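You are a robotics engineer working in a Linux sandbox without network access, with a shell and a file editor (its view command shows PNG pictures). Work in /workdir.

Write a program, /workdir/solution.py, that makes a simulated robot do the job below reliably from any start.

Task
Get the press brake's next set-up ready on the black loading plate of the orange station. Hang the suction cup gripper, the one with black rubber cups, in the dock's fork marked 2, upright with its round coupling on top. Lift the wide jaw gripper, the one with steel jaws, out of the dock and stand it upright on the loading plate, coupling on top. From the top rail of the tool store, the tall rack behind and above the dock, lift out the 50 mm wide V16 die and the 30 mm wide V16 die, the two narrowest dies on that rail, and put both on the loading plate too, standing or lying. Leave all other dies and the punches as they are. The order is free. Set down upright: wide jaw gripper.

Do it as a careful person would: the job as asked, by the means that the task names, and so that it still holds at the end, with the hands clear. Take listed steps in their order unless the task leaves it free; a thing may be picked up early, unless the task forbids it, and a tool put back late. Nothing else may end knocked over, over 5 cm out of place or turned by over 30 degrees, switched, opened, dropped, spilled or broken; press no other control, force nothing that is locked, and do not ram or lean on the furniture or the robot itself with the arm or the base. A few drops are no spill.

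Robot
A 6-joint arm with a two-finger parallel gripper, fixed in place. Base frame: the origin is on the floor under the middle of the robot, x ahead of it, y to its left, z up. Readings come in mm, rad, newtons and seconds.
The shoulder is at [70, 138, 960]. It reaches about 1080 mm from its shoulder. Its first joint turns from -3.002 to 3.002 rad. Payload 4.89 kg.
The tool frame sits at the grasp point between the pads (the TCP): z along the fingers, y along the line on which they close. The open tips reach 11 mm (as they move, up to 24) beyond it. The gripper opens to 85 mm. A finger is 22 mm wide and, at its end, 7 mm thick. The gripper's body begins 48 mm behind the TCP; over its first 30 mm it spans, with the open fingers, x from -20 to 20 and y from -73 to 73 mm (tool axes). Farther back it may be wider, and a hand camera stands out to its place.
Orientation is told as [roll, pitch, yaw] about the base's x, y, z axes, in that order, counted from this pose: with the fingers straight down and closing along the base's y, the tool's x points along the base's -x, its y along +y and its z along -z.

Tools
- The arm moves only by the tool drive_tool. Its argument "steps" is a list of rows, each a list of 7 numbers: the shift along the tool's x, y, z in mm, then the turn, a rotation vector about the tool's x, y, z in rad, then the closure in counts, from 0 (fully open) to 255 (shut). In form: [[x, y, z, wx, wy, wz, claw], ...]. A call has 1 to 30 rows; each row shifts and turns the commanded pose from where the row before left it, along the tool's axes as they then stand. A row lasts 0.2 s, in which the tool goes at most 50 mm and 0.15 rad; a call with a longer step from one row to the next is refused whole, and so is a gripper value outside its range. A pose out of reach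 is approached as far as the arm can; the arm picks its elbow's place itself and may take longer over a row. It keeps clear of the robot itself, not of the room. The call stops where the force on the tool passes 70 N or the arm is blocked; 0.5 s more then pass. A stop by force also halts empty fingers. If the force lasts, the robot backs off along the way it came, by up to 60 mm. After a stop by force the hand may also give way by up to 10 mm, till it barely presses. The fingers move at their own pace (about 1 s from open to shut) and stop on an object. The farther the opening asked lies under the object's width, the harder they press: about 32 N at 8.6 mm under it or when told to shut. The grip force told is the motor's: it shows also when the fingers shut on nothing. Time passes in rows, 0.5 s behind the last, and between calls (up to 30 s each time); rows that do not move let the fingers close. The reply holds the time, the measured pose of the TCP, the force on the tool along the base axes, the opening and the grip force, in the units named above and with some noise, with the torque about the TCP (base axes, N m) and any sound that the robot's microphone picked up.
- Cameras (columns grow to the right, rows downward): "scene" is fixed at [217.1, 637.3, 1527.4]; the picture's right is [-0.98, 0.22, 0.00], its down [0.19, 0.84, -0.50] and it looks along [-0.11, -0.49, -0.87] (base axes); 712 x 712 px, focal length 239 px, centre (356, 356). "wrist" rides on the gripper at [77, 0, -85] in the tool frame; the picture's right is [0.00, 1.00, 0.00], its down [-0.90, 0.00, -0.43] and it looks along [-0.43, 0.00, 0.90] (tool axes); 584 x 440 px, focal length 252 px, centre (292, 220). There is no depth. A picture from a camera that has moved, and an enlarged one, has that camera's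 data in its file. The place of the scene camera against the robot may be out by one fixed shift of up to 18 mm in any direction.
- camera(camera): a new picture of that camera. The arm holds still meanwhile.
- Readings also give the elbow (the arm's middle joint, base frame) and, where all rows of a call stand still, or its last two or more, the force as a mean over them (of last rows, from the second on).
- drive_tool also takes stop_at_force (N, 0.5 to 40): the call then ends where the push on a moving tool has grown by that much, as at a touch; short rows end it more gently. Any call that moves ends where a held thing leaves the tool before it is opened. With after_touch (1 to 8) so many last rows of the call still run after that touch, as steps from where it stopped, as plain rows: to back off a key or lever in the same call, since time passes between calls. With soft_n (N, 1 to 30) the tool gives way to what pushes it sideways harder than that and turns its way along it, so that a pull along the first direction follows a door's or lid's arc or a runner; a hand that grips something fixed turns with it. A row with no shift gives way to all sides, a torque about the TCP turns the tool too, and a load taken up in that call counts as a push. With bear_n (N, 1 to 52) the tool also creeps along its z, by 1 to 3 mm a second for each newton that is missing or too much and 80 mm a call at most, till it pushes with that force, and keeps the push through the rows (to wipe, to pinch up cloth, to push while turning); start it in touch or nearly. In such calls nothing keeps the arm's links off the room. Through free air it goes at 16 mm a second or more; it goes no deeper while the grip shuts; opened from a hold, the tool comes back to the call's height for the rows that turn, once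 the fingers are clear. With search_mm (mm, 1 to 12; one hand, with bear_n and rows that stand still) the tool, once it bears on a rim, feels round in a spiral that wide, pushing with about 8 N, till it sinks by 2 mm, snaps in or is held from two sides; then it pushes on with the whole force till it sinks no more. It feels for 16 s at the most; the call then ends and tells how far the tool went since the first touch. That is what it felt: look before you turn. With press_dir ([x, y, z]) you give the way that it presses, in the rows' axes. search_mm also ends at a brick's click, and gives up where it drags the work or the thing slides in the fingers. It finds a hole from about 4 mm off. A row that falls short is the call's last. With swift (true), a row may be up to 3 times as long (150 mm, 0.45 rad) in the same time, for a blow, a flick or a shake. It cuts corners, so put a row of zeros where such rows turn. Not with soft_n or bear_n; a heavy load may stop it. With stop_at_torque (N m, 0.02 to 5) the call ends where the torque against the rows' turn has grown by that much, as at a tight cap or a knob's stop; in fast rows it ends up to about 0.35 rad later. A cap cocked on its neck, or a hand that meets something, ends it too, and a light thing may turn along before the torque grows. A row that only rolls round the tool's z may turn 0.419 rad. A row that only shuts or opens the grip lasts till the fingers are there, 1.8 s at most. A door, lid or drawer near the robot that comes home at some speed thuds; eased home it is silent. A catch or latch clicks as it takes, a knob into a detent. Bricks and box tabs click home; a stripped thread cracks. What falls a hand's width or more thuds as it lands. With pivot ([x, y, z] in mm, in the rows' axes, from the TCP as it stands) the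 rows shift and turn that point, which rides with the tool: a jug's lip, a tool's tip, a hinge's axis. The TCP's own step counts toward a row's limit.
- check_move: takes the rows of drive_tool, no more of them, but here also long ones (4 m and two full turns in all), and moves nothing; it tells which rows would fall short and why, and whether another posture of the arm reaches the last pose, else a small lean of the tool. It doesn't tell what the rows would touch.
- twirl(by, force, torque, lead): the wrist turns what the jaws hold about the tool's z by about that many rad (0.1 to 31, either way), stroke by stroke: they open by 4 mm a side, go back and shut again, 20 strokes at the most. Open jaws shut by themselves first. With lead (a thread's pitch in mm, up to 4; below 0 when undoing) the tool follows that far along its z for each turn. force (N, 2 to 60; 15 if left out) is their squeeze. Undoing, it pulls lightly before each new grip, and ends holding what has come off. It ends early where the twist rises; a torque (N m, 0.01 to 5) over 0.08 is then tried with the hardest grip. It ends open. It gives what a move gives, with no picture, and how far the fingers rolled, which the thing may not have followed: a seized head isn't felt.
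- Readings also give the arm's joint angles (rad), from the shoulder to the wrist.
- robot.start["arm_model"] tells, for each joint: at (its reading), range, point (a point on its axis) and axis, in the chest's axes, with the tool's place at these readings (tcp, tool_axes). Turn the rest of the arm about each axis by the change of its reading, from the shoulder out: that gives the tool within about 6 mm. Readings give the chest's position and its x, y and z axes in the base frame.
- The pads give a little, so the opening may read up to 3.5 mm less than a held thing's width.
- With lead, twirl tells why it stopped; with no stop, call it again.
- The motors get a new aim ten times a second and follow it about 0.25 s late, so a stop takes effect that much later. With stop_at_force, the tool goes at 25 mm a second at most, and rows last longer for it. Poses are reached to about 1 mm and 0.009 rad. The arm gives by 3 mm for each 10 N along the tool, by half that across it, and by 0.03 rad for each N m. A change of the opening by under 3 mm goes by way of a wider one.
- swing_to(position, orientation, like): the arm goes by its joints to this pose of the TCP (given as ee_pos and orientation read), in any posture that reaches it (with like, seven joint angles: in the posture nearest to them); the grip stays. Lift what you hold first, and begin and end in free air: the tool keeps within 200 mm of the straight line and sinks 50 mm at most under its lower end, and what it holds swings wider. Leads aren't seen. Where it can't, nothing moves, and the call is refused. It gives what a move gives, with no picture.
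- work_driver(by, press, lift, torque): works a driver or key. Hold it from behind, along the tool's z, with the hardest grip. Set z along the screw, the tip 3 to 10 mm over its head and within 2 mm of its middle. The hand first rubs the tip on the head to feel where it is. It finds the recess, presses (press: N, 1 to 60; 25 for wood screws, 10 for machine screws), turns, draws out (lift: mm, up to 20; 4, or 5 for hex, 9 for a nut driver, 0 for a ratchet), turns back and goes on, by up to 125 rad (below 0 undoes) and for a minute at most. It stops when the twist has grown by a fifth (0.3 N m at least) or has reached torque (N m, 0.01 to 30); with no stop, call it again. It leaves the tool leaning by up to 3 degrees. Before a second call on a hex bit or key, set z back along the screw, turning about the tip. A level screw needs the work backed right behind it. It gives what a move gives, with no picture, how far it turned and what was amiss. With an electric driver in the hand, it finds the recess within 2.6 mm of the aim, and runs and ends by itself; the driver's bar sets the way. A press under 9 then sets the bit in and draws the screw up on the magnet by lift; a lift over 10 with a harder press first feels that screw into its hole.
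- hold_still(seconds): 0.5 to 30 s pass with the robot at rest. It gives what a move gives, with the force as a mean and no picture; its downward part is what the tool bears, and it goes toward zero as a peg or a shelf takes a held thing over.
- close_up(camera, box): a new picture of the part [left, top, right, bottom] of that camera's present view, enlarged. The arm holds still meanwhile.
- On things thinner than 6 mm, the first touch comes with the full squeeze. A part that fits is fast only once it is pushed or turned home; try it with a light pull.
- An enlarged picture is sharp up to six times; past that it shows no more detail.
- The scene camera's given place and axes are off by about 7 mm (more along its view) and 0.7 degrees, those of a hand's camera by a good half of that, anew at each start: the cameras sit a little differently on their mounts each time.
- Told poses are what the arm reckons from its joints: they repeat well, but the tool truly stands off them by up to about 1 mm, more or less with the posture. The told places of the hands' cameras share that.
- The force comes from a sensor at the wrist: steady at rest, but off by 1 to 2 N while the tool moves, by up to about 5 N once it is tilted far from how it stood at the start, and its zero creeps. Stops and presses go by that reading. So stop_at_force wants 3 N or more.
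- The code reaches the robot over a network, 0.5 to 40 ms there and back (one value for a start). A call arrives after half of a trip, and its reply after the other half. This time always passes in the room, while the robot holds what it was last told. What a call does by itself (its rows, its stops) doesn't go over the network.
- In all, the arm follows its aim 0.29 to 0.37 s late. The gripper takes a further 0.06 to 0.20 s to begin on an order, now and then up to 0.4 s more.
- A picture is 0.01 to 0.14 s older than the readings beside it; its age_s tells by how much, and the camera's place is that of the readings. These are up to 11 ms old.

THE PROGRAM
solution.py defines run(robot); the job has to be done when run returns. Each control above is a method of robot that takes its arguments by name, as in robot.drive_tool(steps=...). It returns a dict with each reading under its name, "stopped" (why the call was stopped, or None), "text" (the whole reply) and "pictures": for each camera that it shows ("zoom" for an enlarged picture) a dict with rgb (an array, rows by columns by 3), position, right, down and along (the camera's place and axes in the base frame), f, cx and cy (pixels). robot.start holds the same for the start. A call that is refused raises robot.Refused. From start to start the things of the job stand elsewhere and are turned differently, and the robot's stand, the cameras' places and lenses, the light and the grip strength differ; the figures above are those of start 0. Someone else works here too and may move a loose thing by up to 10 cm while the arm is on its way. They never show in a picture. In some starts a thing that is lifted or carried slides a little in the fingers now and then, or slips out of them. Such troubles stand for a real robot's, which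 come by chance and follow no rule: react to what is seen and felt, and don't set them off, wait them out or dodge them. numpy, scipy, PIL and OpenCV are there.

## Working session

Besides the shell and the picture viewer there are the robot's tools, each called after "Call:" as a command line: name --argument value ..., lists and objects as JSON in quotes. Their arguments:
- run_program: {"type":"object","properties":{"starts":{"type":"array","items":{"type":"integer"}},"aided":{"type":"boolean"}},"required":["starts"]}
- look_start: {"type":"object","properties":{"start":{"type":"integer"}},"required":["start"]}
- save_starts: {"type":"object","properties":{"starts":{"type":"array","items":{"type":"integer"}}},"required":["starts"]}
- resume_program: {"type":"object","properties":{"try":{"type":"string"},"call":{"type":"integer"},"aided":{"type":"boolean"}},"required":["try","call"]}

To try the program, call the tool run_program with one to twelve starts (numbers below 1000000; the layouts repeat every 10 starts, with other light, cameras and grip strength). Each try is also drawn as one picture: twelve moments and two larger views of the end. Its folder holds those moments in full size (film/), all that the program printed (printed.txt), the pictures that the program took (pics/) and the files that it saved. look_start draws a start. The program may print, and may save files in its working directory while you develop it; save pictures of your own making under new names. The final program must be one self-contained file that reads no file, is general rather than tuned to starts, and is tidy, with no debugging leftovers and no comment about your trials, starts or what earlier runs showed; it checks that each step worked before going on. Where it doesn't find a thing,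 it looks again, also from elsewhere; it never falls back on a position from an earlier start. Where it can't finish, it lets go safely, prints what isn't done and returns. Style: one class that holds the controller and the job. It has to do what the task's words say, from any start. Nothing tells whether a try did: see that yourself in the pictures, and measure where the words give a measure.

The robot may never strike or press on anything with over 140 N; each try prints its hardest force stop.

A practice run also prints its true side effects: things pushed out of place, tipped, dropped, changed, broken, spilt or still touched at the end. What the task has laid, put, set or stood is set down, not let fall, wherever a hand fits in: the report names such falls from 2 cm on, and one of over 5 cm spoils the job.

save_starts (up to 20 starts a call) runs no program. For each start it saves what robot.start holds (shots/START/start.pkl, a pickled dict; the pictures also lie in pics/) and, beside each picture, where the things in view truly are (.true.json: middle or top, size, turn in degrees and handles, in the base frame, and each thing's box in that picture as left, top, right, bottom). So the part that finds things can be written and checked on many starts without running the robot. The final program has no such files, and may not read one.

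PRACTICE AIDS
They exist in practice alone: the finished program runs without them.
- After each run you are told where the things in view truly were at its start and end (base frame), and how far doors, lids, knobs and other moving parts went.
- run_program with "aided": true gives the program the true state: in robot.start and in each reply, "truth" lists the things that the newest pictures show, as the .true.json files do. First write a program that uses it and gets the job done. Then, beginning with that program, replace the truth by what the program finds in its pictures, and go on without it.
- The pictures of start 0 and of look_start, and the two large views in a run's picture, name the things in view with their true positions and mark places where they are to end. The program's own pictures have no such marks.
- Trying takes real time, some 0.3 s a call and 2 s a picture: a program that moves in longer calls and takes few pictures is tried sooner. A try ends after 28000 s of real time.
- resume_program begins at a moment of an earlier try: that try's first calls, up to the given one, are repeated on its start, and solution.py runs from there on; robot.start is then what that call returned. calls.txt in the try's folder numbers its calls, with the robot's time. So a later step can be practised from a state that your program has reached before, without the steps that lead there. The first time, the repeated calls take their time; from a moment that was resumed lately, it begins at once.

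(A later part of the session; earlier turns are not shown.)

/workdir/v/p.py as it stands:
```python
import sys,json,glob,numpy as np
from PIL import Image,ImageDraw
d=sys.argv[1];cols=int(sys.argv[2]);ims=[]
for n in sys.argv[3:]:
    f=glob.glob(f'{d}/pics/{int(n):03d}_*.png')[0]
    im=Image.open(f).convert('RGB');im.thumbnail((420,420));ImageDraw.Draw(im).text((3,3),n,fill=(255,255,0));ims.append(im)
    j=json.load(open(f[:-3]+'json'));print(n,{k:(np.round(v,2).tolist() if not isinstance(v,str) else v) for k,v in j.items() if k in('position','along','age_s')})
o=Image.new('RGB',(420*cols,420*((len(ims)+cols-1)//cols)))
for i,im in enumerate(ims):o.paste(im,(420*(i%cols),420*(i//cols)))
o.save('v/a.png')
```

```bash
cd /workdir && grep -n "plan\|push\|die down" runs/065_start95/log.txt; awk '/plan 30/{c++} c>=1' runs/065_start95/log.txt | tail -75 | cut -c1-200 | head -50; grep -n "coupling" runs/065_start93/log.txt | head; sed -n 25,60p runs/065_start93/log.txt | cut -c1-200
```

```text
90:    plan 50.0 29.25 59.37 20.5 [[-430.8, -401.0], [-380.5, -331.0], [-327.9, -202.9]]
91:    push -401.0 20.5 56.87 36
92: 141.4 rest/set_opening/push_die                  [-384.6 -900.2 1459.7] e [ 0.4 -0.2 -0.3] F [ 0.1 -0.8 -2.8] T [-0.18  0.17 -0.15] w 0.0 16.0  
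93: 143.4 move/push_die                              [-350.2 -959.5 1401.3] e [ 1.1 -0.7 -0.8] F [-0.8 -1.  -2.2] T [-0.1   0.14 -0.08] w 0.0 16.1  
94: 145.5 move/push_die                              [-377.3 -995.6 1396.8] e [ 0.5 -0.7 -0.3] F [ 0.4 -0.1 -2.6] T [-0.16  0.21 -0.12] w 0.0 15.6  
95: 150.9 feel/push_die/take_die                     [ -376.7 -1009.5  1398.2] e [1.  8.4 1.1] F [-3.6 27.5 -7.3] T [-0.13  0.2  -0.2 ] w 0.0 16.0  
96: 154.0 feel/push_die/take_die                     [ -388.2 -1017.4  1396. ] e [ 1.5  0.5 -1.1] F [ 0.1  4.6 -3.7] T [-0.16  0.16 -0.19] w 0.0 15.7  
97: 160.4 feel/push_die/take_die                     [ -416.6 -1018.4  1396.9] e [ 2.2 -0.5 -0.2] F [3.8 3.7 0.1] T [-0.2   0.25 -0.05] w 0.0 16.3  
98: 161.9 feel/push_die/take_die                     [ -411.  -1020.7  1394.9] e [ 0.6 -2.3 -2. ] F [-0.3 -0.3 -3. ] T [-0.2   0.22 -0.09] w 0.0 16.2  
99: 163.3 feel/push_die/take_die                     [ -410.9 -1003.1  1393.5] e [ 0.  -2.3 -1.4] F [-0.8 -0.6 -2.5] T [-0.16  0.16 -0.05] w 0.0 16.0  
100: 165.3 move/push_die                              [-381.4 -965.2 1397.8] e [ 0.2 -2.2 -1.3] F [ 0.1 -0.8 -2.7] T [-0.16  0.21 -0.17] w 0.0 15.6  
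101: 166.6 rest/move/push_die                         [-380.9 -964.7 1398. ] e [ 0.7 -1.7 -1.1] F [-0.3 -1.  -2.6] T [-0.13  0.18 -0.13] w 0.0 16.1  
102: 168.2 move/push_die                              [-381.6 -963.8 1398.5] e [-0.1 -0.8 -0.6] F [ 0.2 -1.1 -2.6] T [-0.13  0.2  -0.19] w 0.0 15.9  
105:    plan 50.0 29.25 59.75 54.5 [[-464.5, -434.8], [-380.2, -330.8], [-328.0, -202.4]]
106:    push -434.75 54.5 23.25 42
107: 171.9 rest/set_opening/push_die                  [-384.4 -900.3 1459.8] e [ 0.6 -0.3 -0.2] F [-0.4 -0.7 -2.7] T [-0.18  0.16 -0.09] w 0.0 16.3  
108: 173.9 move/push_die                              [-379.5 -963.8 1401.1] e [ 0.4  0.1 -0.3] F [-0.  -0.8 -1.9] T [-0.02  0.15 -0.17] w 0.0 16.0  
109: 175.9 move/push_die                              [-409.7 -997.1 1396.5] e [ 0.3 -0.1 -0.3] F [ 0.5 -0.4 -3.5] T [-0.2   0.33 -0.18] w 0.0 16.6  
110: 181.4 feel/push_die/take_die                     [ -410.5 -1019.8  1395.9] e [-0.5  0.2 -0.9] F [ 0.6 -0.2 -3.7] T [-0.25  0.33 -0.17] w 0.0 16.5  
111: 184.4 feel/push_die/take_die                     [ -420.4 -1019.   1396. ] e [ 1.6  1.  -0.8] F [ 4.5  0.6 -1.7] T [-0.17  0.3  -0.19] w 0.0 16.1  
112: 188.7 feel/push_die/take_die                     [ -437.5 -1019.4  1395.5] e [ 1.8  0.6 -1.3] F [ 3.3 -1.3 -1.1] T [-0.14  0.25 -0.04] w 0.0 16.1  
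113: 190.1 feel/push_die/take_die                     [ -432.5 -1019.   1394.5] e [-0.   0.4 -1. ] F [-0.1 -0.8 -2.7] T [-0.11  0.24 -0.15] w 0.0 16.1  
114: 191.8 feel/push_die/take_die                     [-432.2 -997.8 1393.2] e [ 0.4  1.1 -1.3] F [-0.1 -1.1 -2.4] T [-0.08  0.22 -0.17] w 0.0 16.5  
115: 193.8 move/push_die                              [-398.  -960.6 1397.4] e [ 0.7  0.4 -1. ] F [-0.1 -0.8 -3.2] T [-0.18  0.28 -0.16] w 0.0 16.9  
118:    plan 50.0 29.25 59.62 77.62 [[-487.1, -458.1], [-380.5, -331.0], [-328.1, -202.4]]
119:    push -331.0 2.88 59.62 24
120: 198.3 rest/set_opening/push_die                  [-384.5 -899.6 1458.9] e [ 0.5  0.4 -1.1] F [-0.7 -1.  -3.5] T [-0.3   0.24 -0.07] w 46.1 0.0  
121: 200.2 move/push_die                              [-320.4 -940.6 1434.7] e [ 0.6  0.2 -2. ] F [-0.8 -0.6 -2.1] T [-0.13  0.09 -0.01] w 46.1 0.0  
122: 201.4 rest/move/push_die                         [-320.6 -940.6 1434.9] e [ 0.4  0.2 -1.8] F [-0.5 -0.6 -2.1] T [-0.13  0.1  -0.04] w 46.1 0.1  
123: 203.4 move/push_die                              [-339.2 -981.1 1429. ] e [ 0.1  0.5 -2. ] F [ 0.3 -0.4 -2.5] T [-0.19  0.15 -0.13] w 45.6 0.0  
124: 204.7 rest/move/push_die                         [-339.2 -981.  1429.1] e [ 0.2  0.5 -1.9] F [-0.  -0.8 -2.5] T [-0.18  0.13 -0.13] w 45.6 0.2  
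125: 210.3 feel/push_die/take_die                     [ -337.3 -1003.8  1430.3] e [ 2.   1.9 -0.7] F [ 2.2  4.2 -1. ] T [-0.22  0.13  0.05] w 46.7 0.7  
126: 213.6 feel/push_die/take_die                     [ -345.1 -1001.6  1430.1] e [ 6.2  4.  -0.9] F [ 9.8  8.4 -0.9] T [-0.3   0.11  0.27] w 47.7 5.2  
127: 223.7 feel/push_die/take_die                     [ -379.4 -1006.8  1397.5] e [ 0.9 -1.1 -1.5] F [ 5.1 -0.6 -0.6] T [-0.13  0.08  0.02] w 46.7 2.4  
128: 225.1 feel/push_die/take_die                     [ -376.  -1009.   1396.5] e [-1.6 -2.3 -1. ] F [-0.6 -1.1 -2.1] T [-0.13  0.11 -0.05] w 46.1 0.1  
129: 226.6 feel/push_die/take_die                     [-377.4 -991.5 1394.6] e [-1.4 -2.5 -1.9] F [-0.4 -0.8 -2. ] T [-0.13  0.08 -0.06] w 46.1 0.2  
130: 228.6 move/push_die                              [-358.4 -948.9 1398.6] e [-1.3 -2.6 -2.4] F [-0.6 -1.6 -2.3] T [-0.15  0.09 -0.08] w 46.1 0.0  
131: 229.8 rest/move/push_die                         [-358.4 -949.  1398.6] e [-1.3 -2.7 -2.4] F [-0.9 -1.9 -2.4] T [-0.16  0.09 -0.06] w 46.1 0.1  
132: 231.5 move/push_die                              [-357.  -946.3 1401.4] e [0.1 0.  0.4] F [-0.5 -1.1 -2.9] T [-0.23  0.13 -0.07] w 46.1 0.1  
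135:    plan 50.0 29.25 23.62 41.88 [[-487.1, -458.1], [-416.2, -367.0], [-328.1, -202.9]]
136:    push -367.0 38.88 23.62 30
137: 235.8 rest/set_opening/push_die                  [-384.9 -899.5 1460.4] e [0.1 0.5 0.4] F [-0.8 -0.8 -2.6] T [-0.18  0.18 -0.04] w 0.0 20.9  
138: 237.9 move/push_die                              [-322.7 -954.1 1403. ] e [0.3 0.2 0.2] F [-0.4 -0.6 -2.2] T [-0.14  0.13 -0.05] w 0.0 20.8  
139: 239.9 move/push_die                              [-345.5 -992.2 1397.9] e [-0.   0.7  0.5] F [ 0.2 -0.9 -2.3] T [-0.14  0.16 -0.17] w 0.0 21.0  
140: 245.4 feel/push_die/take_die                     [ -344.5 -1014.7  1397.1] e [ 1.   1.2 -0.3] F [-0.1  0.1 -2.4] T [-0.16  0.16 -0.07] w 0.0 21.4  
141: 248.6 feel/push_die/take_die                     [ -354.5 -1014.1  1396.7] e [ 3.   1.8 -0.7] F [ 4.9  1.8 -2.2] T [-0.16  0.16 -0.05] w 0.0 20.8  
142: 252.9 feel/push_die/take_die                     [ -371.6 -1014.7  1397.1] e [ 3.4  1.2 -0.3] F [ 5.1 -0.1 -1.6] T [-0.13  0.16 -0.16] w 0.0 21.1  
143: 254.5 feel/push_die/take_die                     [ -366.  -1014.7  1396.4] e [ 0.7 -0.  -0.7] F [ 0.4 -0.6 -2.9] T [-0.22  0.19 -0.17] w 0.0 20.6  
144: 256.1 feel/push_die/take_die                     [-365.3 -995.1 1395.9] e [ 0.7 -0.3 -0.5] F [ 0.3 -1.6 -2.2] T [-0.12  0.15 -0.23] w 0.0 20.6  
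145: 258.2 move/push_die                              [-339.3 -951.9 1401.1] e [ 1.   0.3 -0.8] F [-0.1 -2.1 -1.7] T [-0.04  0.08 -0.21] w 0.0 21.2  
148:    plan 50.0 29.25 0.0 19.88 [[-487.1, -458.1], [-438.2, -388.8], [-328.2, -203.4]]
161:    die down [-47.04 -30.51 835.45]
177:    plan 30.0 43.03 0.0 23.0 [[-487.0, -458.1], [-328.0, -203.0]]
192:    die down [ 52.38 -30.61 835.95]
 404.8 move/rise                                  [ -17.6  -58.6 1049. ] e [-0.5  0.1 -1. ] F [-0.3 -0.3 -1.4] T [ 0.09  0.04 -0.05] w 51.2 0.1  
 406.6 rest/set_opening/lay_die                   [ -17.6  -58.6 1049. ] e [-0.5  0.1 -1. ] F [-0.  -0.6 -0.9] T [ 0.13  0.06 -0.07] w 85.1 0.0  
 412.9 move/view_from                             [  24.9  -67.6 1011.4] e [-0.2 -0.  -0.4] F [ 0.5 -0.6  0.2] T [0.09 0.08 0.02] w 85.1 0.1  
  pic 26 wrist 389
    lying 50.0 0.94 (array([-51.5, -27. , 828. ]), 90)
    lying 30.0 0.95 (array([ 50.5, -33. , 828. ]), 92)
 415.0 move/rise                                  [  24.7  -67.7 1049.5] e [-0.2 -0.1 -0.5] F [-0.8 -0.4  1. ] T [ 0.06 -0.1  -0.01] w 85.1 0.1  
 417.5 move/view_from                             [  15.6  -15.5 1114.1] e [-0.4  0.4 -1. ] F [-0.8 -0.6 -0.3] T [ 0.1  -0.11 -0.01] w 85.1 0.2  
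  pic 27 wrist 298
    coupling 0.33 [-103.   -57.6  922. ]
 420.7 move/view_from                             [  34.4  -15.8 1115.1] e [ 0.1 -0.   0. ] F [-0.3 -0.8 -0.4] T [ 0.1  -0.04  0.02] w 85.1 0.1  
  pic 28 wrist 298
    coupling 0.28 [-100.6   70.4  922. ]
 425.1 move/view_from                             [  -8.6  -12.  1112.7] e [-0.7  0.1 -0. ] F [ 0.3 -0.1  0.5] T [ 0.04  0.05 -0.01] w 85.1 0.0  
  pic 29 wrist 317
    coupling 0.25 [-57.4 -64.8 922. ]
 430.3 move/view_from                             [-174.2 -687.2  982.2] e [-1.6  0.  -0.9] F [-0.4  0.5  0. ] T [-0.04 -0.04 -0.01] w 85.1 0.1  
  pic 30 wrist 580
    coupling 0.91 [-155.37 -692.92  790.  ]
 432.4 move/shift_in_fork                         [-156.3 -692.3  888.9] e [-0.9  0.7 -1.1] F [-0.1 -0.3  0.8] T [ 0.06 -0.01 -0.01] w 85.1 0.1  
 433.9 rest/set_opening/grip_coupling             [-156.3 -692.3  888.9] e [-0.9  0.7 -1.1] F [ 0.3 -0.8  0.4] T [ 0.13  0.04 -0.01] w 77.1 0.0  
 435.5 move/grip_coupling                         [-156.7 -692.   849.3] e [-1.3  0.9 -0.7] F [-0.4 -1.3  0.2] T [ 0.23 -0.06 -0.03] w 77.1 0.0  
  pic 31 wrist 763
    coupling 0.85 [-155.87 -692.42  790.  ]
 437.2 move/grip_coupling                         [-156.9 -691.7  824. ] e [-1.   0.7 -1. ] F [-0.4 -0.4  0.1] T [ 0.07 -0.04 -0.01] w 77.1 0.0  
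 439.1 feel/grip_coupling/shift_in_fork           [-156.7 -691.8  795.9] e [-0.8  0.7 -1.5] F [ 0.1 -0.8  0.6] T [ 0.12 -0.01 -0.02] w 77.1 0.2  
 440.7 rest/set_opening/grip                      [-156.7 -692.4  797.7] e [-0.8  0.   0.3] F [1.1 0.3 5.4] T [ 0.34 -0.01  0.01] w 68.0 25.8  
 441.9 feel/shift_in_fork/take_from_dock          [-156.9 -691.7  797.8] e [-1.   0.7 -4.6] F [-0.1  0.6 -7.7] T [ 0.02 -0.08  0.01] w 68.0 25.4  
 444.0 feel/shift_in_fork/take_from_dock          [-156.7 -679.   797.7] e [-1.3  0.5 -4.7] F [-0.3 -0.6 -9.5] T [ 0.09 -0.05 -0.01] w 68.0 25.3  
 444.8 feel/set_down/shift_in_fork                [-156.7 -679.   797.7] e [-1.3  0.5 -3.7] F [-0.1 -0.1 -9.4] T [ 0.07 -0.03  0.  ] w 68.0 25.8  
 446.5 feel/set_down/shift_in_fork                [-156.7 -679.1  797.7] e [0. 0. 0.] F [-0.4 -1.1 -2.1] T [ 0.17 -0.1  -0.03] w 68.0 25.5 stopped in row 6: the force on the tool changed by as much as
 447.5 feel/set_down/shift_in_fork                [-156.5 -679.   797.7] e [0. 0. 0.] F [ 0.2 -1.6 -1.6] T [ 0.06  0.06 -0.03] w 68.0 25.7 stopped in row 3: the force on the tool changed by as much as
    set down [-1.12  0.39  0.3 ]
 449.0 rest/set_opening/shift_in_fork             [-156.6 -679.1  797.7] e [-0.1 -0.1  0. ] F [-0.1 -0.4 -0.9] T [ 0.06  0.01 -0.01] w 76.8 0.1  
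 450.8 move/rise                                  [-156.6 -678.8  850. ] e [0.  0.3 0. ] F [-0.2  0.1 -0.2] T [-0.   -0.01 -0.01] w 76.8 0.1  
 452.1 rest/set_opening/grip_coupling             [-156.5 -678.9  850. ] e [0.1 0.2 0. ] F [-0.3  0.3  0.2] T [-0.03 -0.03  0.  ] w 76.8 0.1  
 453.7 move/grip_coupling                         [-155.6 -678.9  849.9] e [-0.3  0.5 -0.1] F [-0.5  0.2  0. ] T [-0.01 -0.07 -0.02] w 76.8 0.0  
  pic 32 wrist 763
    coupling 0.84 [-155.37 -679.42  790.  ]
 455.4 move/grip_coupling                         [-155.2 -679.1  824.9] e [ 0.2  0.3 -0.1] F [-0.3 -0.8  0.5] T [ 0.12 -0.05  0.  ] w 76.8 0.1  
 457.7 feel/grip_coupling/take_from_dock          [-155.3 -679.3  785.7] e [0.1 0.2 0.3] F [-0.5 -0.1 -0.2] T [ 0.01 -0.07 -0.01] w 76.8 0.0  
 459.3 rest/set_opening/grip                      [-155.3 -679.3  785.9] e [0.1 0.2 0.5] F [-0.4 -0.4  0.4] T [ 0.28 -0.15 -0.09] w 67.5 25.8  
 460.6 feel/take_from_dock/stand_wide_jaw_gripper [-155.5 -678.6  786.8] e [-0.1  0.8 -3.6] F [ -0.3  -0.6 -11.1] T [ 0.08 -0.04 -0.02] w 67.5 25.5  
 464.4 feel/take_from_dock/stand_wide_jaw_gripper [-155.5 -599.1  787.4] e [-0.1  0.4 -3. ] F [ -0.4  -0.4 -10.2] T [ 0.08 -0.04 -0.02] w 67.5 25.7  
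 466.4 move/take_from_dock                        [-155.2 -558.3  847.2] e [ 0.3  0.8 -0.2] F [ -0.2  -0.1 -11.4] T [ 0.02 -0.01  0.01] w 67.5 25.6  
 469.1 move/rise                                  [-155.  -557.8  976.9] e [ 0.3  0.4 -0.1] F [ -0.5   0.2 -11.7] T [-0.03 -0.04 -0.01] w 67.5 24.8  
 475.1 move/take_from_dock                        [   8.  -129.4  977. ] e [1.  0.6 0. ] F [ -1.   -0.4 -10.7] T [ 0.06 -0.18  0.02] w 67.5 25.7  
 478.4 move/stand_wide_jaw_gripper                [  8.2  80.4 971.5] e [ 1.2  0.4 -0.5] F [ -0.8  -1.1 -10.6] T [ 0.16 -0.13  0.01] w 67.5 25.1  
  pic 33 wrist 510
    coupling 0.62 [  7.65  80.88 975.55]
18:    coupling 0.18 [-299.46 -700.75  790.  ]
22:    coupling 0.28 [-318.46 -679.75  790.  ]
25:    coupling 0.22 [-316.96 -707.75  790.  ]
28:    coupling 0.19 [-316.96 -714.75  790.  ]
32:    coupling 0.58 [ 26.6 -21.6 922. ]
34:  54.1 rest/set_opening/grip_coupling             [ 27.3 -21.8 986.7] e [ 0.7 -0.2 -0.3] F [ 0.5 -0.2  0.4] T [0.04 0.06 0.  ] w 85.3 0.1  
35:  55.7 move/grip_coupling                         [ 27.1 -21.6 981.3] e [ 0.5 -0.  -0.7] F [-0.3  0.3  0.5] T [-0.04 -0.05  0.01] w 85.3 0.0  
37:    coupling 0.82 [ 27.1 -21.6 922. ]
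38:  57.4 move/grip_coupling                         [ 27.5 -21.9 956.1] e [ 0.4 -0.3 -0.9] F [-0.3 -0.7  0.4] T [ 0.09 -0.04  0.01] w 85.3 0.2  
39:  59.8 feel/grip_coupling/lift_from_plate         [ 27.4 -21.8 916.2] e [ 0.3 -0.2 -0.1] F [ 0.1 -0.1  0.2] T [0.01 0.01 0.  ] w 85.3 0.1  
    coupling 0.22 [-316.96 -707.75  790.  ]
  42.6 move/view_from                             [-274.8 -691.7  981.8] e [-0.   0.4  0.1] F [-0.6 -0.7  1.5] T [ 0.1  -0.17 -0.03] w 85.3 0.0  
  pic 10 wrist 1085
    coupling 0.19 [-316.96 -714.75  790.  ]
  44.5 move/rise                                  [-274.8 -691.5 1050.2] e [0.1 0.2 0.2] F [-0.2 -1.2  1.7] T [ 0.19 -0.15 -0.08] w 85.3 0.0  
  50.6 move/view_from                             [  15.6  -16.7 1115.1] e [ 0.5  0.2 -0.2] F [ 0.4 -0.4  0.3] T [ 0.05  0.05 -0.02] w 85.3 0.1  
  pic 11 wrist 302
    coupling 0.58 [ 26.6 -21.6 922. ]
  52.9 move/lift_from_plate                       [ 27.1 -21.8 986.6] e [ 0.5 -0.2 -0.4] F [ 0.1 -0.1  0.3] T [0.01 0.01 0.01] w 85.3 0.0  
  54.1 rest/set_opening/grip_coupling             [ 27.3 -21.8 986.7] e [ 0.7 -0.2 -0.3] F [ 0.5 -0.2  0.4] T [0.04 0.06 0.  ] w 85.3 0.1  
  55.7 move/grip_coupling                         [ 27.1 -21.6 981.3] e [ 0.5 -0.  -0.7] F [-0.3  0.3  0.5] T [-0.04 -0.05  0.01] w 85.3 0.0  
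  pic 12 wrist 551
    coupling 0.82 [ 27.1 -21.6 922. ]
  57.4 move/grip_coupling                         [ 27.5 -21.9 956.1] e [ 0.4 -0.3 -0.9] F [-0.3 -0.7  0.4] T [ 0.09 -0.04  0.01] w 85.3 0.2  
  59.8 feel/grip_coupling/lift_from_plate         [ 27.4 -21.8 916.2] e [ 0.3 -0.2 -0.1] F [ 0.1 -0.1  0.2] T [0.01 0.01 0.  ] w 85.3 0.1  
  61.5 rest/set_opening/grip                      [ 26.9 -21.4 916.6] e [-0.2  0.2  0.3] F [-3.9 -0.5  3.7] T [0.01 0.07 0.01] w 67.6 32.3  
  63.3 feel/lift_from_plate/hang_suction_gripper  [ 27.2 -20.9 940.6] e [ 0.4  0.5 -1. ] F [ 0.1 -0.1 -8.5] T [ 0.    0.01 -0.01] w 67.6 32.1  
  65.8 move/put_in_fork                           [   7.2 -130.2  940. ] e [ 0.2 -0.2 -0.6] F [ 0.5  0.4 -8.1] T [-0.06  0.08  0.  ] w 67.6 31.7  
  74.8 move/put_in_fork                           [-306.5 -596.8  939.8] e [-0.6  0.5 -0.8] F [ 0.8  0.2 -8.6] T [-0.01  0.13  0.01] w 67.3 31.2  
  77.5 move/put_in_fork                           [-306.2 -597.1  809.6] e [-0.2  0.1 -0.4] F [ 0.5  0.1 -7.7] T [-0.01  0.08  0.01] w 67.3 31.5  
  pic 13 wrist 493
    coupling 0.74 [-303.67 -597.63  810.56]
    held offset [ 2.5 -0.5  1. ]
  79.5 move/put_in_fork                           [-308.1 -611.8  794.9] e [ 0.4 -0.  -0.1] F [ 0.4 -0.  -8. ] T [0.01 0.09 0.01] w 67.3 31.1  
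  82.9 feel/put_in_fork/hang_suction_gripper      [-308.2 -677.1  794.4] e [ 0.3  0.7 -0.6] F [ 0.2  0.4 -8.3] T [-0.06  0.06  0.01] w 67.3 31.2  
  83.7 feel/set_down/put_in_fork                  [-308.2 -677.2  793.1] e [0.3 0.5 0.1] F [ 0.4  0.4 -8. ] T [-0.05  0.08  0.01] w 67.3 30.8  
  86.2 feel/set_down/put_in_fork                  [-308.1 -677.3  787.9] e [0. 0. 0.] F [ 0.1 -0.7 -8.3] T [0.08 0.04 0.  ] w 67.3 30.7 stopped in row 10: the force on the tool changed by as much as w
  87.4 feel/set_down/put_in_fork                  [-308.6 -677.6  787.6] e [0. 0. 0.] F [ 0.2 -0.1 -8.3] T [0.   0.04 0.01] w 67.3 30.9 stopped in row 3: the force on the tool changed by as much as wa
    set down [-0.1   0.16 -1.44]
  89.0 rest/set_opening/put_in_fork               [-308.5 -677.5  787.6] e [0.1 0.1 0. ] F [ 0.1 -0.   0. ] T [0.01 0.03 0.01] w 75.7 0.0  
  90.9 move/rise                                  [-308.3 -677.1  850.4] e [0.1 0.4 0.4] F [ 0.1 -0.3  0.1] T [ 0.03  0.03 -0.01] w 75.7 0.1  
  92.5 move/shift_in_fork                         [-306.3 -677.6  890.8] e [-0.3  0.7  0.8] F [ 0.3  0.1 -0.5] T [-0.03  0.03 -0.01] w 75.7 0.1  
  94.3 rest/set_opening/grip_coupling             [-306.3 -677.7  890.8] e [-0.3  0.5  0.8] F [-0.  -0.1 -0.3] T [ 0.01 -0.   -0.01] w 76.8 0.1  
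  96.0 move/grip_coupling                         [-306.2 -678.2  850.2] e [-0.3  0.   0.2] F [ 0.3 -0.   0.1] T [0.01 0.04 0.01] w 76.3 0.0  
  pic 14 wrist 763
    coupling 0.88 [-307.96 -677.75  790.  ]
```

```bash
cd /workdir && sed -n 148,196p runs/065_start95/log.txt | cut -c1-210; cat dev/x3.py | head -40; python v/p.py runs/064_start95 3 225 259 263 272
```

```text
    plan 50.0 29.25 0.0 19.88 [[-487.1, -458.1], [-438.2, -388.8], [-328.2, -203.4]]
 262.8 rest/set_opening/take_die                  [-384.3 -900.4 1459.3] e [ 0.7 -0.4 -0.7] F [ 0.1 -1.7 -2.9] T [-0.21  0.17 -0.21] w 65.6 0.1  
 264.9 move/take_die                              [-381.9 -985.  1418.6] e [ 0.7 -0.  -0.4] F [-0.4 -0.8 -2.2] T [-0.13  0.14 -0.08] w 65.6 0.1  
 267.5 feel/take_die/bring_die                    [ -405.9 -1028.   1418.2] e [ 1.2  0.6 -0.8] F [ 0.2 -1.5 -2.6] T [-0.18  0.18 -0.19] w 65.6 0.1  
 269.1 rest/set_opening/grip                      [ -405.9 -1028.2  1418.2] e [ 1.2  0.3 -0.8] F [ 0.2 -0.6 -2.1] T [-0.12  0.12 -0.23] w 57.3 25.8  
 273.0 lift_die/take_die/bring_die                [ -404.8 -1028.6  1453.6] e [ 1.1 -0.4 -0.6] F [  0.3  -1.6 -18.4] T [-0.01  0.07 -0.22] w 57.3 25.6  
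 275.5 move/lift_die                              [-374.9 -976.7 1453.1] e [ 0.6 -0.4 -0.5] F [ -0.1  -1.7 -17.7] T [ 0.06  0.02 -0.18] w 57.3 25.7  
 281.3 move/bring_die                             [-288.5 -840.1 1429.2] e [ 1.5 -0.1 -0.8] F [  0.4  -1.2 -16.4] T [ 0.18 -0.04 -0.09] w 57.3 25.7  
 285.2 move/bring_die                             [-249.  -679.9 1299.9] e [ 1.   0.1 -0.1] F [ -1.1  -0.9 -15.4] T [ 0.27 -0.11  0.09] w 57.3 24.9  
 294.7 move/bring_die                             [ 121.4 -111.2 1099.6] e [ 1.4 -1.2 -0.4] F [  0.6  -1.6 -13.5] T [0.09 0.48 0.26] w 57.3 26.0  
 301.0 move/bring_die                             [-46.3 -31.1 999.9] e [ 1.7 -1.1 -0.1] F [  0.2  -1.2 -15.6] T [ 0.12 -0.04 -0.07] w 57.3 25.6  
 303.6 move/bring_die                             [-47.  -30.9 910.2] e [ 1.  -0.9  0.2] F [  0.2  -1.5 -14.9] T [ 0.19 -0.04 -0.08] w 57.3 25.7  
 313.6 feel/lay_die/bring_die                     [-47.  -30.5 835.4] e [0. 0. 0.] F [ -0.4  -0.6 -16.1] T [ 0.07 -0.08 -0.06] w 57.3 25.0 stopped in row 14: the force on the tool changed by as much as was aske
    die down [-47.04 -30.51 835.45]
 315.2 rest/set_opening/lay_die                   [-47.  -30.8 836.4] e [-0.  -0.3  1. ] F [ 0.4 -1.1  0.1] T [ 0.17  0.07 -0.07] w 66.9 0.1  
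 317.5 move/lay_die                               [-34.5 -31.4 885.9] e [-0.1 -0.6  1.1] F [-0.3 -0.6 -0.5] T [ 0.12 -0.01 -0.05] w 66.9 0.0  
 320.6 move/rise                                  [ -34.9  -31.7 1050.8] e [-0.4 -0.2  0.8] F [-0.2  0.1 -0.7] T [ 0.01  0.03 -0.03] w 66.9 0.1  
 322.2 rest/set_opening/lay_die                   [ -33.9  -31.1 1050. ] e [0.6 0.4 0. ] F [-0.7  0.  -0.6] T [ 0.02 -0.06 -0.03] w 84.8 0.1  
 328.5 move/view_from                             [  25.3  -67.8 1012.8] e [ 0.2 -0.2  1. ] F [0.2 0.1 0. ] T [-0.01  0.06  0.01] w 84.8 0.1  
  pic 23 wrist 391
    lying 50.0 0.94 (array([-51.5, -27. , 828. ]), 90)
    lying 30.0 0.58 (array([-41., -27., 828.]), 92)
 332.5 move/view_from                             [ -23.1  -17.4 1017.3] e [0.3 0.3 0.3] F [-0.3 -0.6  0.1] T [ 0.08 -0.03  0.  ] w 84.8 0.1  
  pic 24 wrist 324
    lying 30.0 0.57 (array([-42.5, -25.5, 828. ]), 90)
 334.5 move/rise                                  [ -23.2  -17.7 1051. ] e [-0.1 -0.4  1. ] F [-0.1 -0.7 -0.7] T [ 0.1  -0.   -0.02] w 84.8 0.1  
 339.7 move/go_to_rack_hub                        [-249.7 -660.7 1250.6] e [ 0.3 -0.7  0.6] F [-0.5  0.4 -0.1] T [-0.05 -0.05 -0.01] w 84.8 0.0  
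 344.3 move/survey_rail                           [-384.5 -900.4 1460.1] e [ 0.5 -0.4  0.1] F [ 0.5 -1.3 -3.5] T [-0.28  0.23 -0.23] w 84.8 0.0  
  pic 25 wrist 342
    plan 30.0 43.03 0.0 23.0 [[-487.0, -458.1], [-328.0, -203.0]]
 346.3 rest/set_opening/take_die                  [-384.4 -900.4 1460.2] e [ 0.6 -0.4  0.2] F [ 0.1 -1.  -3.7] T [-0.3   0.24 -0.17] w 50.9 0.0  
 348.3 move/take_die                              [-427.3 -992.4 1418.4] e [ 0.2 -0.7 -0.6] F [ 1.6 -1.2 -3.9] T [-0.23  0.36 -0.37] w 50.9 0.1  
 351.0 feel/take_die/bring_die                    [ -460.5 -1028.5  1418.5] e [ 1.1 -0.2 -0.5] F [ 0.8 -0.3 -3.3] T [-0.18  0.3  -0.21] w 50.9 0.0  
 352.6 rest/set_opening/grip                      [ -460.4 -1028.4  1418.6] e [ 1.2 -0.1 -0.4] F [ 0.9 -0.6 -2.9] T [-0.12  0.35 -0.21] w 40.8 25.4  
 355.8 lift_die/take_die/bring_die                [ -459.6 -1029.7  1454.3] e [ 0.8 -1.3 -0.3] F [  0.1  -1.1 -12.1] T [-0.04  0.18 -0.2 ] w 40.8 25.9  
 358.1 move/lift_die                              [-417.5 -986.3 1454. ] e [ 1.1 -0.5 -0.3] F [  0.4  -1.3 -12.2] T [-0.04  0.18 -0.27] w 40.8 24.9  
 364.1 move/bring_die                             [-289.3 -840.1 1429. ] e [ 0.7 -0.1 -1. ] F [ -0.6  -1.3 -10.2] T [ 0.09 -0.02  0.07] w 40.8 26.1  
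 368.0 move/bring_die                             [-249.5 -680.  1299.5] e [ 0.5 -0.  -0.5] F [-0.8 -0.8 -9. ] T [ 0.23 -0.11  0.08] w 40.8 25.6  
 376.6 move/bring_die                             [ 121.5 -110.1 1099.8] e [ 1.5 -0.1 -0.2] F [ 0.9 -0.8 -7.5] T [0.08 0.37 0.16] w 40.8 25.2  
 383.3 move/bring_die                             [  55.1  -29.7 1000. ] e [2.1 0.3 0. ] F [  1.1  -1.  -10.2] T [ 0.2   0.13 -0.09] w 40.8 26.0  
 384.6 rest/move/bring_die                        [  55.2  -29.8 1000.2] e [2.2 0.2 0.2] F [  0.7  -1.4 -10.1] T [ 0.26  0.08 -0.11] w 40.8 25.0  
 386.2 move/bring_die                             [  52.5  -30.8 1000. ] e [-0.5 -0.8  0. ] F [  0.6  -1.  -10.5] T [ 0.2   0.1  -0.09] w 40.8 25.5  
 388.9 move/bring_die                             [ 52.6 -30.4 910. ] e [-0.4 -0.4  0. ] F [ -0.3  -0.7 -10.2] T [ 0.15 -0.05 -0.07] w 40.8 25.3  
 398.6 feel/lay_die/bring_die                     [ 52.4 -30.6 835.9] e [0. 0. 0.] F [ 1.1  0.1 -7.2] T [ 0.04  0.12 -0.03] w 40.8 26.2 stopped in row 13: the force on the tool changed by as much as was asked; 
    die down [ 52.38 -30.61 835.95]
 400.1 rest/set_opening/lay_die                   [ 52.3 -30.5 835.9] e [-0.1  0.1  0. ] F [ 0.6 -0.8 -0.4] T [ 0.16  0.11 -0.07] w 51.2 0.1  
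 402.3 move/lay_die                               [ 70.1 -30.3 882.5] e [-0.5  0.3  0.1] F [-0.4 -1.1 -0.9] T [ 0.19  0.01 -0.11] w 51.2 0.1  
 404.8 move/rise                                  [ -17.6  -58.6 1049. ] e [-0.5  0.1 -1. ] F [-0.3 -0.3 -1.4] T [ 0.09  0.04 -0.05] w 51.2 0.1  
 406.6 rest/set_opening/lay_die                   [ -17.6  -58.6 1049. ] e [-0.5  0.1 -1. ] F [-0.  -0.6 -0.9] T [ 0.13  0.06 -0.07] w 85.1 0.0  
def experiment(robot):
    j=resumed(robot,0)
    print(j.complete(j.hang_suction_gripper))
225 {'position': [-113.0, -616.2, 1381.4], 'along': [-0.87, -0.23, 0.43], 'age_s': 0.05}
259 {'position': [622.9, -398.0, 1088.1], 'along': [0.36, 0.36, -0.86], 'age_s': 0.02}
263 {'position': [613.6, -235.8, 1099.5], 'along': [0.39, -0.19, -0.9], 'age_s': 0.04}
272 {'position': [-113.3, -616.8, 1381.9], 'along': [-0.87, -0.23, 0.43], 'age_s': 0.04}
```

```bash
cd /workdir && cat > solution.py <<'EOF'
import numpy as np
def run(robot):
    r=robot.start
    print(r['text'][:900])
    r=robot.camera(camera='wrist')
    for t in r.get('truth',[]): print({k:(np.round(v,1).tolist() if not isinstance(v,str) else v) for k,v in t.items() if k in('name','centre','yaw','tilt')})
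EOF
```

```text
(no output)
```

Call:
resume_program --try "064_start95" --call 250 --aided true

```text
start 95: the program ran to its end; ended at 403 s after 1 calls; force stops 0; side effects: none; picture: runs/066_start95/film.png
truly, at the start (base frame, mm): suction cup gripper middle [766.0, -258.0, 867.0], turned 123.0 degrees; second gripper fork top [8.0, -549.0, 668.0], turned 135.0 degrees; wide jaw gripper middle [115.0, -655.0, 735.0], turned 135.0 degrees; black loading plate top [714.0, -276.0, 800.0], turned 135.0 degrees; thickness feeler arm middle [854.0, -266.0, 808.0], turned to -0.0 degrees (shut 0.0, open 40.0)
truly, at the end (base frame, mm): suction cup gripper middle [8.0, -549.0, 735.0], turned 60.0 degrees; second gripper fork top [8.0, -549.0, 668.0], turned 135.0 degrees; wide jaw gripper middle [115.0, -655.0, 735.0], turned 135.0 degrees; black loading plate top [714.0, -276.0, 800.0], turned 135.0 degrees; vee-sixteen die middle [658.0, -256.0, 814.0], turned 135.0 degrees; vee-sixteen die middle [703.0, -325.0, 828.0], turned -139.0 degrees; thickness feeler arm middle [854.0, -266.0, 808.0], turned to -0.0 degrees (shut 0.0, open 40.0)
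truly, parts that move: thickness feeler arm turns from 0 (shut) to 40 (open) degrees: -0 at the start, -0 to -0 on the way, -0 at the end
clock: 402.8
ee_pos: [746.4, -362.5, 1000.1]
orientation: [-0.201, 0.01, -2.353]
contact_force: [-0.5, 0.0, -0.8]
wrist_torque: [0.04, -0.09, -0.03]
gripper_width: 0.0
grip_force: 21.5
joint angles: [-0.67, 0.857, 0.0, 0.667, 1.325, 1.538, 1.679]
elbow: [316.1, -193.9, 1238.0]
joints allow a turn about the tool's z of: [1.396, -4.712]
chest position: [0.3, 0.1, 960.2]
chest axes: [[1.0, 0.0, -0.0002], [0.0, 1.0, 0.0], [0.0002, 0.0, 1.0]]
stopped in row 26: the held thing left the tool; the commanded pose is now the measured one
{'name': 'suction cup gripper', 'centre': [8.0, -549.0, 735.0], 'yaw': 60.0, 'tilt': 0}
{'name': 'second gripper fork', 'yaw': 135.0}
{'name': 'wide jaw gripper', 'centre': [115.0, -655.0, 735.0], 'yaw': 135.0, 'tilt': 0}
{'name': 'black loading plate', 'yaw': 135.0}
{'name': 'vee-sixteen die', 'centre': [658.0, -256.0, 814.0], 'yaw': 135.0, 'tilt': 90}
{'name': 'vee-sixteen die', 'centre': [703.0, -325.0, 828.0], 'yaw': -139.0, 'tilt': 76}
{'name': 'thickness feeler arm', 'centre': [854.0, -266.0, 808.0]}
```

Call:
resume_program --try "064_start93" --call 40 --aided true

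```text
start 93: the program ran to its end; ended at 53 s after 1 calls; force stops 0; side effects: gripper tipped; gripper on the floor; picture: runs/067_start93/film.png
truly, at the start (base frame, mm): suction cup gripper middle [132.0, 542.0, 867.0], turned -132.0 degrees; second gripper fork top [372.0, -168.0, 668.0], turned -135.0 degrees; wide jaw gripper middle [479.0, -62.0, 735.0], turned -135.0 degrees
truly, at the end (base frame, mm): suction cup gripper middle [92.0, 458.0, 864.0], turned 162.0 degrees; wide jaw gripper middle [479.0, -62.0, 735.0], turned -135.0 degrees; black loading plate top [99.0, 537.0, 800.0], turned -135.0 degrees; vee-sixteen die middle [583.0, -449.0, 1415.0], turned -135.0 degrees; vee-sixteen die middle [540.0, -492.0, 1415.0], turned -135.0 degrees; thickness feeler arm middle [89.0, 677.0, 808.0], turned to -0.0 degrees (shut 0.0, open 40.0)
truly, parts that move: thickness feeler arm turns from 0 (shut) to 40 (open) degrees: -0 at the start, -0 to -0 on the way, -0 at the end; tool lift slides from 0 (shut) to 420 (open) mm: -0 at the start, -0 to -0 on the way, -0 at the end
clock: 53.3
ee_pos: [132.0, 542.1, 985.3]
orientation: [-0.002, 0.0, 1.832]
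contact_force: [0.5, 0.2, 0.5]
wrist_torque: [-0.03, 0.08, 0.01]
gripper_width: 85.3
grip_force: 0.1
joint angles: [1.192, 0.162, 0.0, 1.806, 1.97, 1.573, -0.641]
elbow: [79.1, 67.0, 1379.1]
joints allow a turn about the tool's z of: [3.665, -2.269]
chest position: [0.0, -0.1, 959.9]
chest axes: [[1.0, 0.0, 0.0], [0.0, 1.0, 0.0], [0.0, 0.0, 1.0]]
{'name': 'suction cup gripper', 'centre': [93.0, 458.0, 864.0], 'yaw': 162.0, 'tilt': 142}
{'name': 'second gripper fork', 'yaw': -135.0}
{'name': 'wide jaw gripper', 'centre': [479.0, -62.0, 735.0], 'yaw': -135.0, 'tilt': 0}
{'name': 'black loading plate', 'yaw': -135.0}
{'name': 'thickness feeler arm', 'centre': [89.0, 677.0, 808.0]}
```

```bash
cd /workdir && cat > solution.py <<'EOF'
import numpy as np
from scipy.spatial.transform import Rotation
def run(robot):
    r=robot.start
    R=Rotation.from_euler("xyz", r["orientation"]).as_matrix()@np.diag([-1.,1,-1]); p=np.array(r['ee_pos'])
    print(r['clock'],p,r['gripper_width'],r['grip_force'],r['contact_force'],r['wrist_torque'])
    r=robot.camera(camera='wrist')
    for t in r.get('truth',[]):
        if 'sixteen' in t['name'] and np.linalg.norm(t['centre']-p)<60: print((R.T@(t['centre']-p)).round(1),t)
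EOF
```

```text
(no output)
```

Call:
resume_program --try "064_start95" --call 245 --aided true

```text
start 95: the program ran to its end; ended at 378 s after 1 calls; force stops 0; side effects: top die is still touched; picture: runs/068_start95/film.png
truly, at the start (base frame, mm): suction cup gripper middle [766.0, -258.0, 867.0], turned 123.0 degrees; second gripper fork top [8.0, -549.0, 668.0], turned 135.0 degrees; wide jaw gripper middle [115.0, -655.0, 735.0], turned 135.0 degrees; black loading plate top [714.0, -276.0, 800.0], turned 135.0 degrees; thickness feeler arm middle [854.0, -266.0, 808.0], turned to -0.0 degrees (shut 0.0, open 40.0)
truly, at the end (base frame, mm): suction cup gripper middle [8.0, -549.0, 735.0], turned 60.0 degrees; second gripper fork top [8.0, -549.0, 668.0], turned 135.0 degrees; wide jaw gripper middle [115.0, -655.0, 735.0], turned 135.0 degrees; black loading plate top [714.0, -276.0, 800.0], turned 135.0 degrees; vee-sixteen die middle [658.0, -257.0, 814.0], turned 135.0 degrees; vee-sixteen die middle [-303.0, -675.0, 1434.0], turned 141.0 degrees; gooseneck punch middle [-412.0, -605.0, 1415.0], turned 135.0 degrees; vee-sixteen die middle [-218.0, -815.0, 1415.0], turned 135.0 degrees; gooseneck punch middle [-484.0, -533.0, 1415.0], turned 135.0 degrees; gooseneck punch middle [-539.0, -478.0, 1415.0], turned 135.0 degrees; gooseneck punch middle [-564.0, -453.0, 1415.0], turned 135.0 degrees; gooseneck punch middle [-582.0, -435.0, 1415.0], turned 135.0 degrees; tool lift middle [-410.0, -491.0, 1129.0], slid to -0.0 (shut 0.0, open 420.0); gooseneck punch middle [-603.0, -414.0, 1415.0], turned 135.0 degrees; gooseneck punch middle [-621.0, -396.0, 1415.0], turned 135.0 degrees
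truly, parts that move: thickness feeler arm turns from 0 (shut) to 40 (open) degrees: -0 at the start, -0 to -0 on the way, -0 at the end; tool lift slides from 0 (shut) to 420 (open) mm: -0 at the start, -0 to -0 on the way, -0 at the end
378.1 [-279.7 -674.4 1452.1] 40.3 25.2 [0.3, -1.2, -10.2] [0.06, 0.32, -0.24]
[18.1 -0.2 23.3] {'name': 'vee-sixteen die', 'centre': [-303.0, -675.0, 1434.0], 'size': [30.0, 28.0, 160.0], 'yaw': 141.0, 'tilt': 25, 'foot_top_z': [1353.0, 1515.0]}
```

Call:
resume_program --try "064_start95" --call 247 --aided true

```text
start 95: the program ran to its end; ended at 388 s after 1 calls; force stops 0; side effects: top die is still touched; picture: runs/069_start95/film.png
truly, at the start (base frame, mm): suction cup gripper middle [766.0, -258.0, 867.0], turned 123.0 degrees; second gripper fork top [8.0, -549.0, 668.0], turned 135.0 degrees; wide jaw gripper middle [115.0, -655.0, 735.0], turned 135.0 degrees; black loading plate top [714.0, -276.0, 800.0], turned 135.0 degrees; thickness feeler arm middle [854.0, -266.0, 808.0], turned to -0.0 degrees (shut 0.0, open 40.0)
truly, at the end (base frame, mm): suction cup gripper middle [8.0, -549.0, 735.0], turned 60.0 degrees; second gripper fork top [8.0, -549.0, 668.0], turned 135.0 degrees; wide jaw gripper middle [115.0, -655.0, 735.0], turned 135.0 degrees; black loading plate top [714.0, -276.0, 800.0], turned 135.0 degrees; vee-sixteen die middle [658.0, -257.0, 814.0], turned 135.0 degrees; vee-sixteen die middle [38.0, -637.0, 1243.0], turned 137.0 degrees; vee-sixteen die middle [-218.0, -815.0, 1415.0], turned 135.0 degrees; vee-sixteen die middle [-145.0, -887.0, 1415.0], turned 135.0 degrees; vee-twenty die middle [-217.0, -816.0, 1151.0], turned 135.0 degrees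; vee-twenty die middle [-144.0, -888.0, 1151.0], turned 135.0 degrees; vee-twenty die middle [-272.0, -761.0, 1151.0], turned 135.0 degrees; vee-twenty die middle [-297.0, -736.0, 1151.0], turned 135.0 degrees; vee-twenty die middle [-315.0, -718.0, 1151.0], turned 135.0 degrees; vee-twenty die middle [-336.0, -696.0, 1151.0], turned 135.0 degrees; vee-twenty die middle [-354.0, -679.0, 1151.0], turned 135.0 degrees
truly, parts that move: thickness feeler arm turns from 0 (shut) to 40 (open) degrees: -0 at the start, -0 to -0 on the way, -0 at the end; tool lift slides from 0 (shut) to 420 (open) mm: -0 at the start, -0 to -0 on the way, -0 at the end
388.0 [  56.6 -579.1 1299.1] 28.0 26.3 [-1.5, -0.3, -9.6] [0.51, -0.27, 0.07]
```

Call:
resume_program --try "064_start95" --call 249 --aided true

```text
start 95: the program ran to its end; ended at 398 s after 1 calls; force stops 0; side effects: top die is still touched; picture: runs/070_start95/film.png
truly, at the start (base frame, mm): suction cup gripper middle [766.0, -258.0, 867.0], turned 123.0 degrees; second gripper fork top [8.0, -549.0, 668.0], turned 135.0 degrees; wide jaw gripper middle [115.0, -655.0, 735.0], turned 135.0 degrees; black loading plate top [714.0, -276.0, 800.0], turned 135.0 degrees; thickness feeler arm middle [854.0, -266.0, 808.0], turned to -0.0 degrees (shut 0.0, open 40.0)
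truly, at the end (base frame, mm): suction cup gripper middle [8.0, -549.0, 735.0], turned 60.0 degrees; second gripper fork top [8.0, -549.0, 668.0], turned 135.0 degrees; wide jaw gripper middle [115.0, -655.0, 735.0], turned 135.0 degrees; black loading plate top [714.0, -276.0, 800.0], turned 135.0 degrees; vee-sixteen die middle [658.0, -257.0, 814.0], turned 135.0 degrees; vee-sixteen die middle [780.0, -453.0, 1048.0], turned -129.0 degrees; thickness feeler arm middle [854.0, -266.0, 808.0], turned to -0.0 degrees (shut 0.0, open 40.0)
truly, parts that move: thickness feeler arm turns from 0 (shut) to 40 (open) degrees: -0 at the start, -0 to -0 on the way, -0 at the end; tool lift slides from 0 (shut) to 420 (open) mm: -0 at the start, -0 to -0 on the way, -0 at the end
397.7 [ 721.5 -439.2 1100.1] 28.0 26.3 [0.3, -0.1, -8.6] [0.16, 0.62, 0.08]
```

Call:
resume_program --try "064_start95" --call 244 --aided true

```text
start 95: the program ran to its end; ended at 376 s after 1 calls; force stops 0; side effects: top die is still touched; picture: runs/071_start95/film.png
truly, at the start (base frame, mm): suction cup gripper middle [766.0, -258.0, 867.0], turned 123.0 degrees; second gripper fork top [8.0, -549.0, 668.0], turned 135.0 degrees; wide jaw gripper middle [115.0, -655.0, 735.0], turned 135.0 degrees; black loading plate top [714.0, -276.0, 800.0], turned 135.0 degrees; thickness feeler arm middle [854.0, -266.0, 808.0], turned to -0.0 degrees (shut 0.0, open 40.0)
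truly, at the end (base frame, mm): suction cup gripper middle [8.0, -549.0, 735.0], turned 60.0 degrees; second gripper fork top [8.0, -549.0, 668.0], turned 135.0 degrees; wide jaw gripper middle [115.0, -655.0, 735.0], turned 135.0 degrees; black loading plate top [714.0, -276.0, 800.0], turned 135.0 degrees; vee-sixteen die middle [658.0, -257.0, 814.0], turned 135.0 degrees; vee-sixteen die middle [-356.0, -677.0, 1434.0], turned 136.0 degrees; gooseneck punch middle [-412.0, -605.0, 1415.0], turned 135.0 degrees; gooseneck punch middle [-484.0, -533.0, 1415.0], turned 135.0 degrees; gooseneck punch middle [-539.0, -478.0, 1415.0], turned 135.0 degrees; gooseneck punch middle [-564.0, -453.0, 1415.0], turned 135.0 degrees; gooseneck punch middle [-582.0, -435.0, 1415.0], turned 135.0 degrees; gooseneck punch middle [-603.0, -414.0, 1415.0], turned 135.0 degrees; tool lift middle [-410.0, -491.0, 1129.0], slid to -0.0 (shut 0.0, open 420.0); gooseneck punch middle [-621.0, -396.0, 1415.0], turned 135.0 degrees; gooseneck punch middle [-637.0, -380.0, 1415.0], turned 135.0 degrees
truly, parts that move: thickness feeler arm turns from 0 (shut) to 40 (open) degrees: -0 at the start, -0 to -0 on the way, -0 at the end; tool lift slides from 0 (shut) to 420 (open) mm: -0 at the start, -0 to -0 on the way, -0 at the end
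375.9 [-339.9 -676.7 1452.6] 40.8 26.1 [-0.2, -1.2, -13.0] [0.08, 0.27, -0.25]
[18.5 -0.2 16.2] {'name': 'vee-sixteen die', 'centre': [-356.0, -677.0, 1434.0], 'size': [30.0, 28.0, 160.0], 'yaw': 136.0, 'tilt': 0, 'foot_top_z': [1354.0, 1514.0]}
```

Call:
resume_program --try "064_start95" --call 243 --aided true

```text
start 95: the program ran to its end; ended at 373 s after 1 calls; force stops 0; side effects: top die is still touched; picture: runs/072_start95/film.png
truly, at the start (base frame, mm): suction cup gripper middle [766.0, -258.0, 867.0], turned 123.0 degrees; second gripper fork top [8.0, -549.0, 668.0], turned 135.0 degrees; wide jaw gripper middle [115.0, -655.0, 735.0], turned 135.0 degrees; black loading plate top [714.0, -276.0, 800.0], turned 135.0 degrees; thickness feeler arm middle [854.0, -266.0, 808.0], turned to -0.0 degrees (shut 0.0, open 40.0)
truly, at the end (base frame, mm): suction cup gripper middle [8.0, -549.0, 735.0], turned 60.0 degrees; second gripper fork top [8.0, -549.0, 668.0], turned 135.0 degrees; wide jaw gripper middle [115.0, -655.0, 735.0], turned 135.0 degrees; black loading plate top [714.0, -276.0, 800.0], turned 135.0 degrees; vee-sixteen die middle [658.0, -257.0, 814.0], turned 135.0 degrees; vee-sixteen die middle [-355.0, -677.0, 1415.0], turned 137.0 degrees; gooseneck punch middle [-412.0, -605.0, 1415.0], turned 135.0 degrees; gooseneck punch middle [-484.0, -533.0, 1415.0], turned 135.0 degrees; gooseneck punch middle [-539.0, -478.0, 1415.0], turned 135.0 degrees; gooseneck punch middle [-564.0, -453.0, 1415.0], turned 135.0 degrees; gooseneck punch middle [-582.0, -435.0, 1415.0], turned 135.0 degrees; tool lift middle [-410.0, -491.0, 1129.0], slid to -0.0 (shut 0.0, open 420.0); gooseneck punch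 middle [-603.0, -414.0, 1415.0], turned 135.0 degrees; gooseneck punch middle [-621.0, -396.0, 1415.0], turned 135.0 degrees; gooseneck punch middle [-637.0, -380.0, 1415.0], turned 135.0 degrees
truly, parts that move: thickness feeler arm turns from 0 (shut) to 40 (open) degrees: -0 at the start, -0 to -0 on the way, -0 at the end; tool lift slides from 0 (shut) to 420 (open) mm: -0 at the start, -0 to -0 on the way, -0 at the end
372.8 [-339.9 -676.7 1417.7] 40.8 25.6 [-0.3, -4.4, -2.5] [0.05, 0.44, -0.26]
[ 2.6 -0.3 15.1] {'name': 'vee-sixteen die', 'centre': [-355.0, -677.0, 1415.0], 'size': [30.0, 28.0, 160.0], 'yaw': 137.0, 'tilt': 0, 'foot_top_z': [1335.0, 1495.0]}
```

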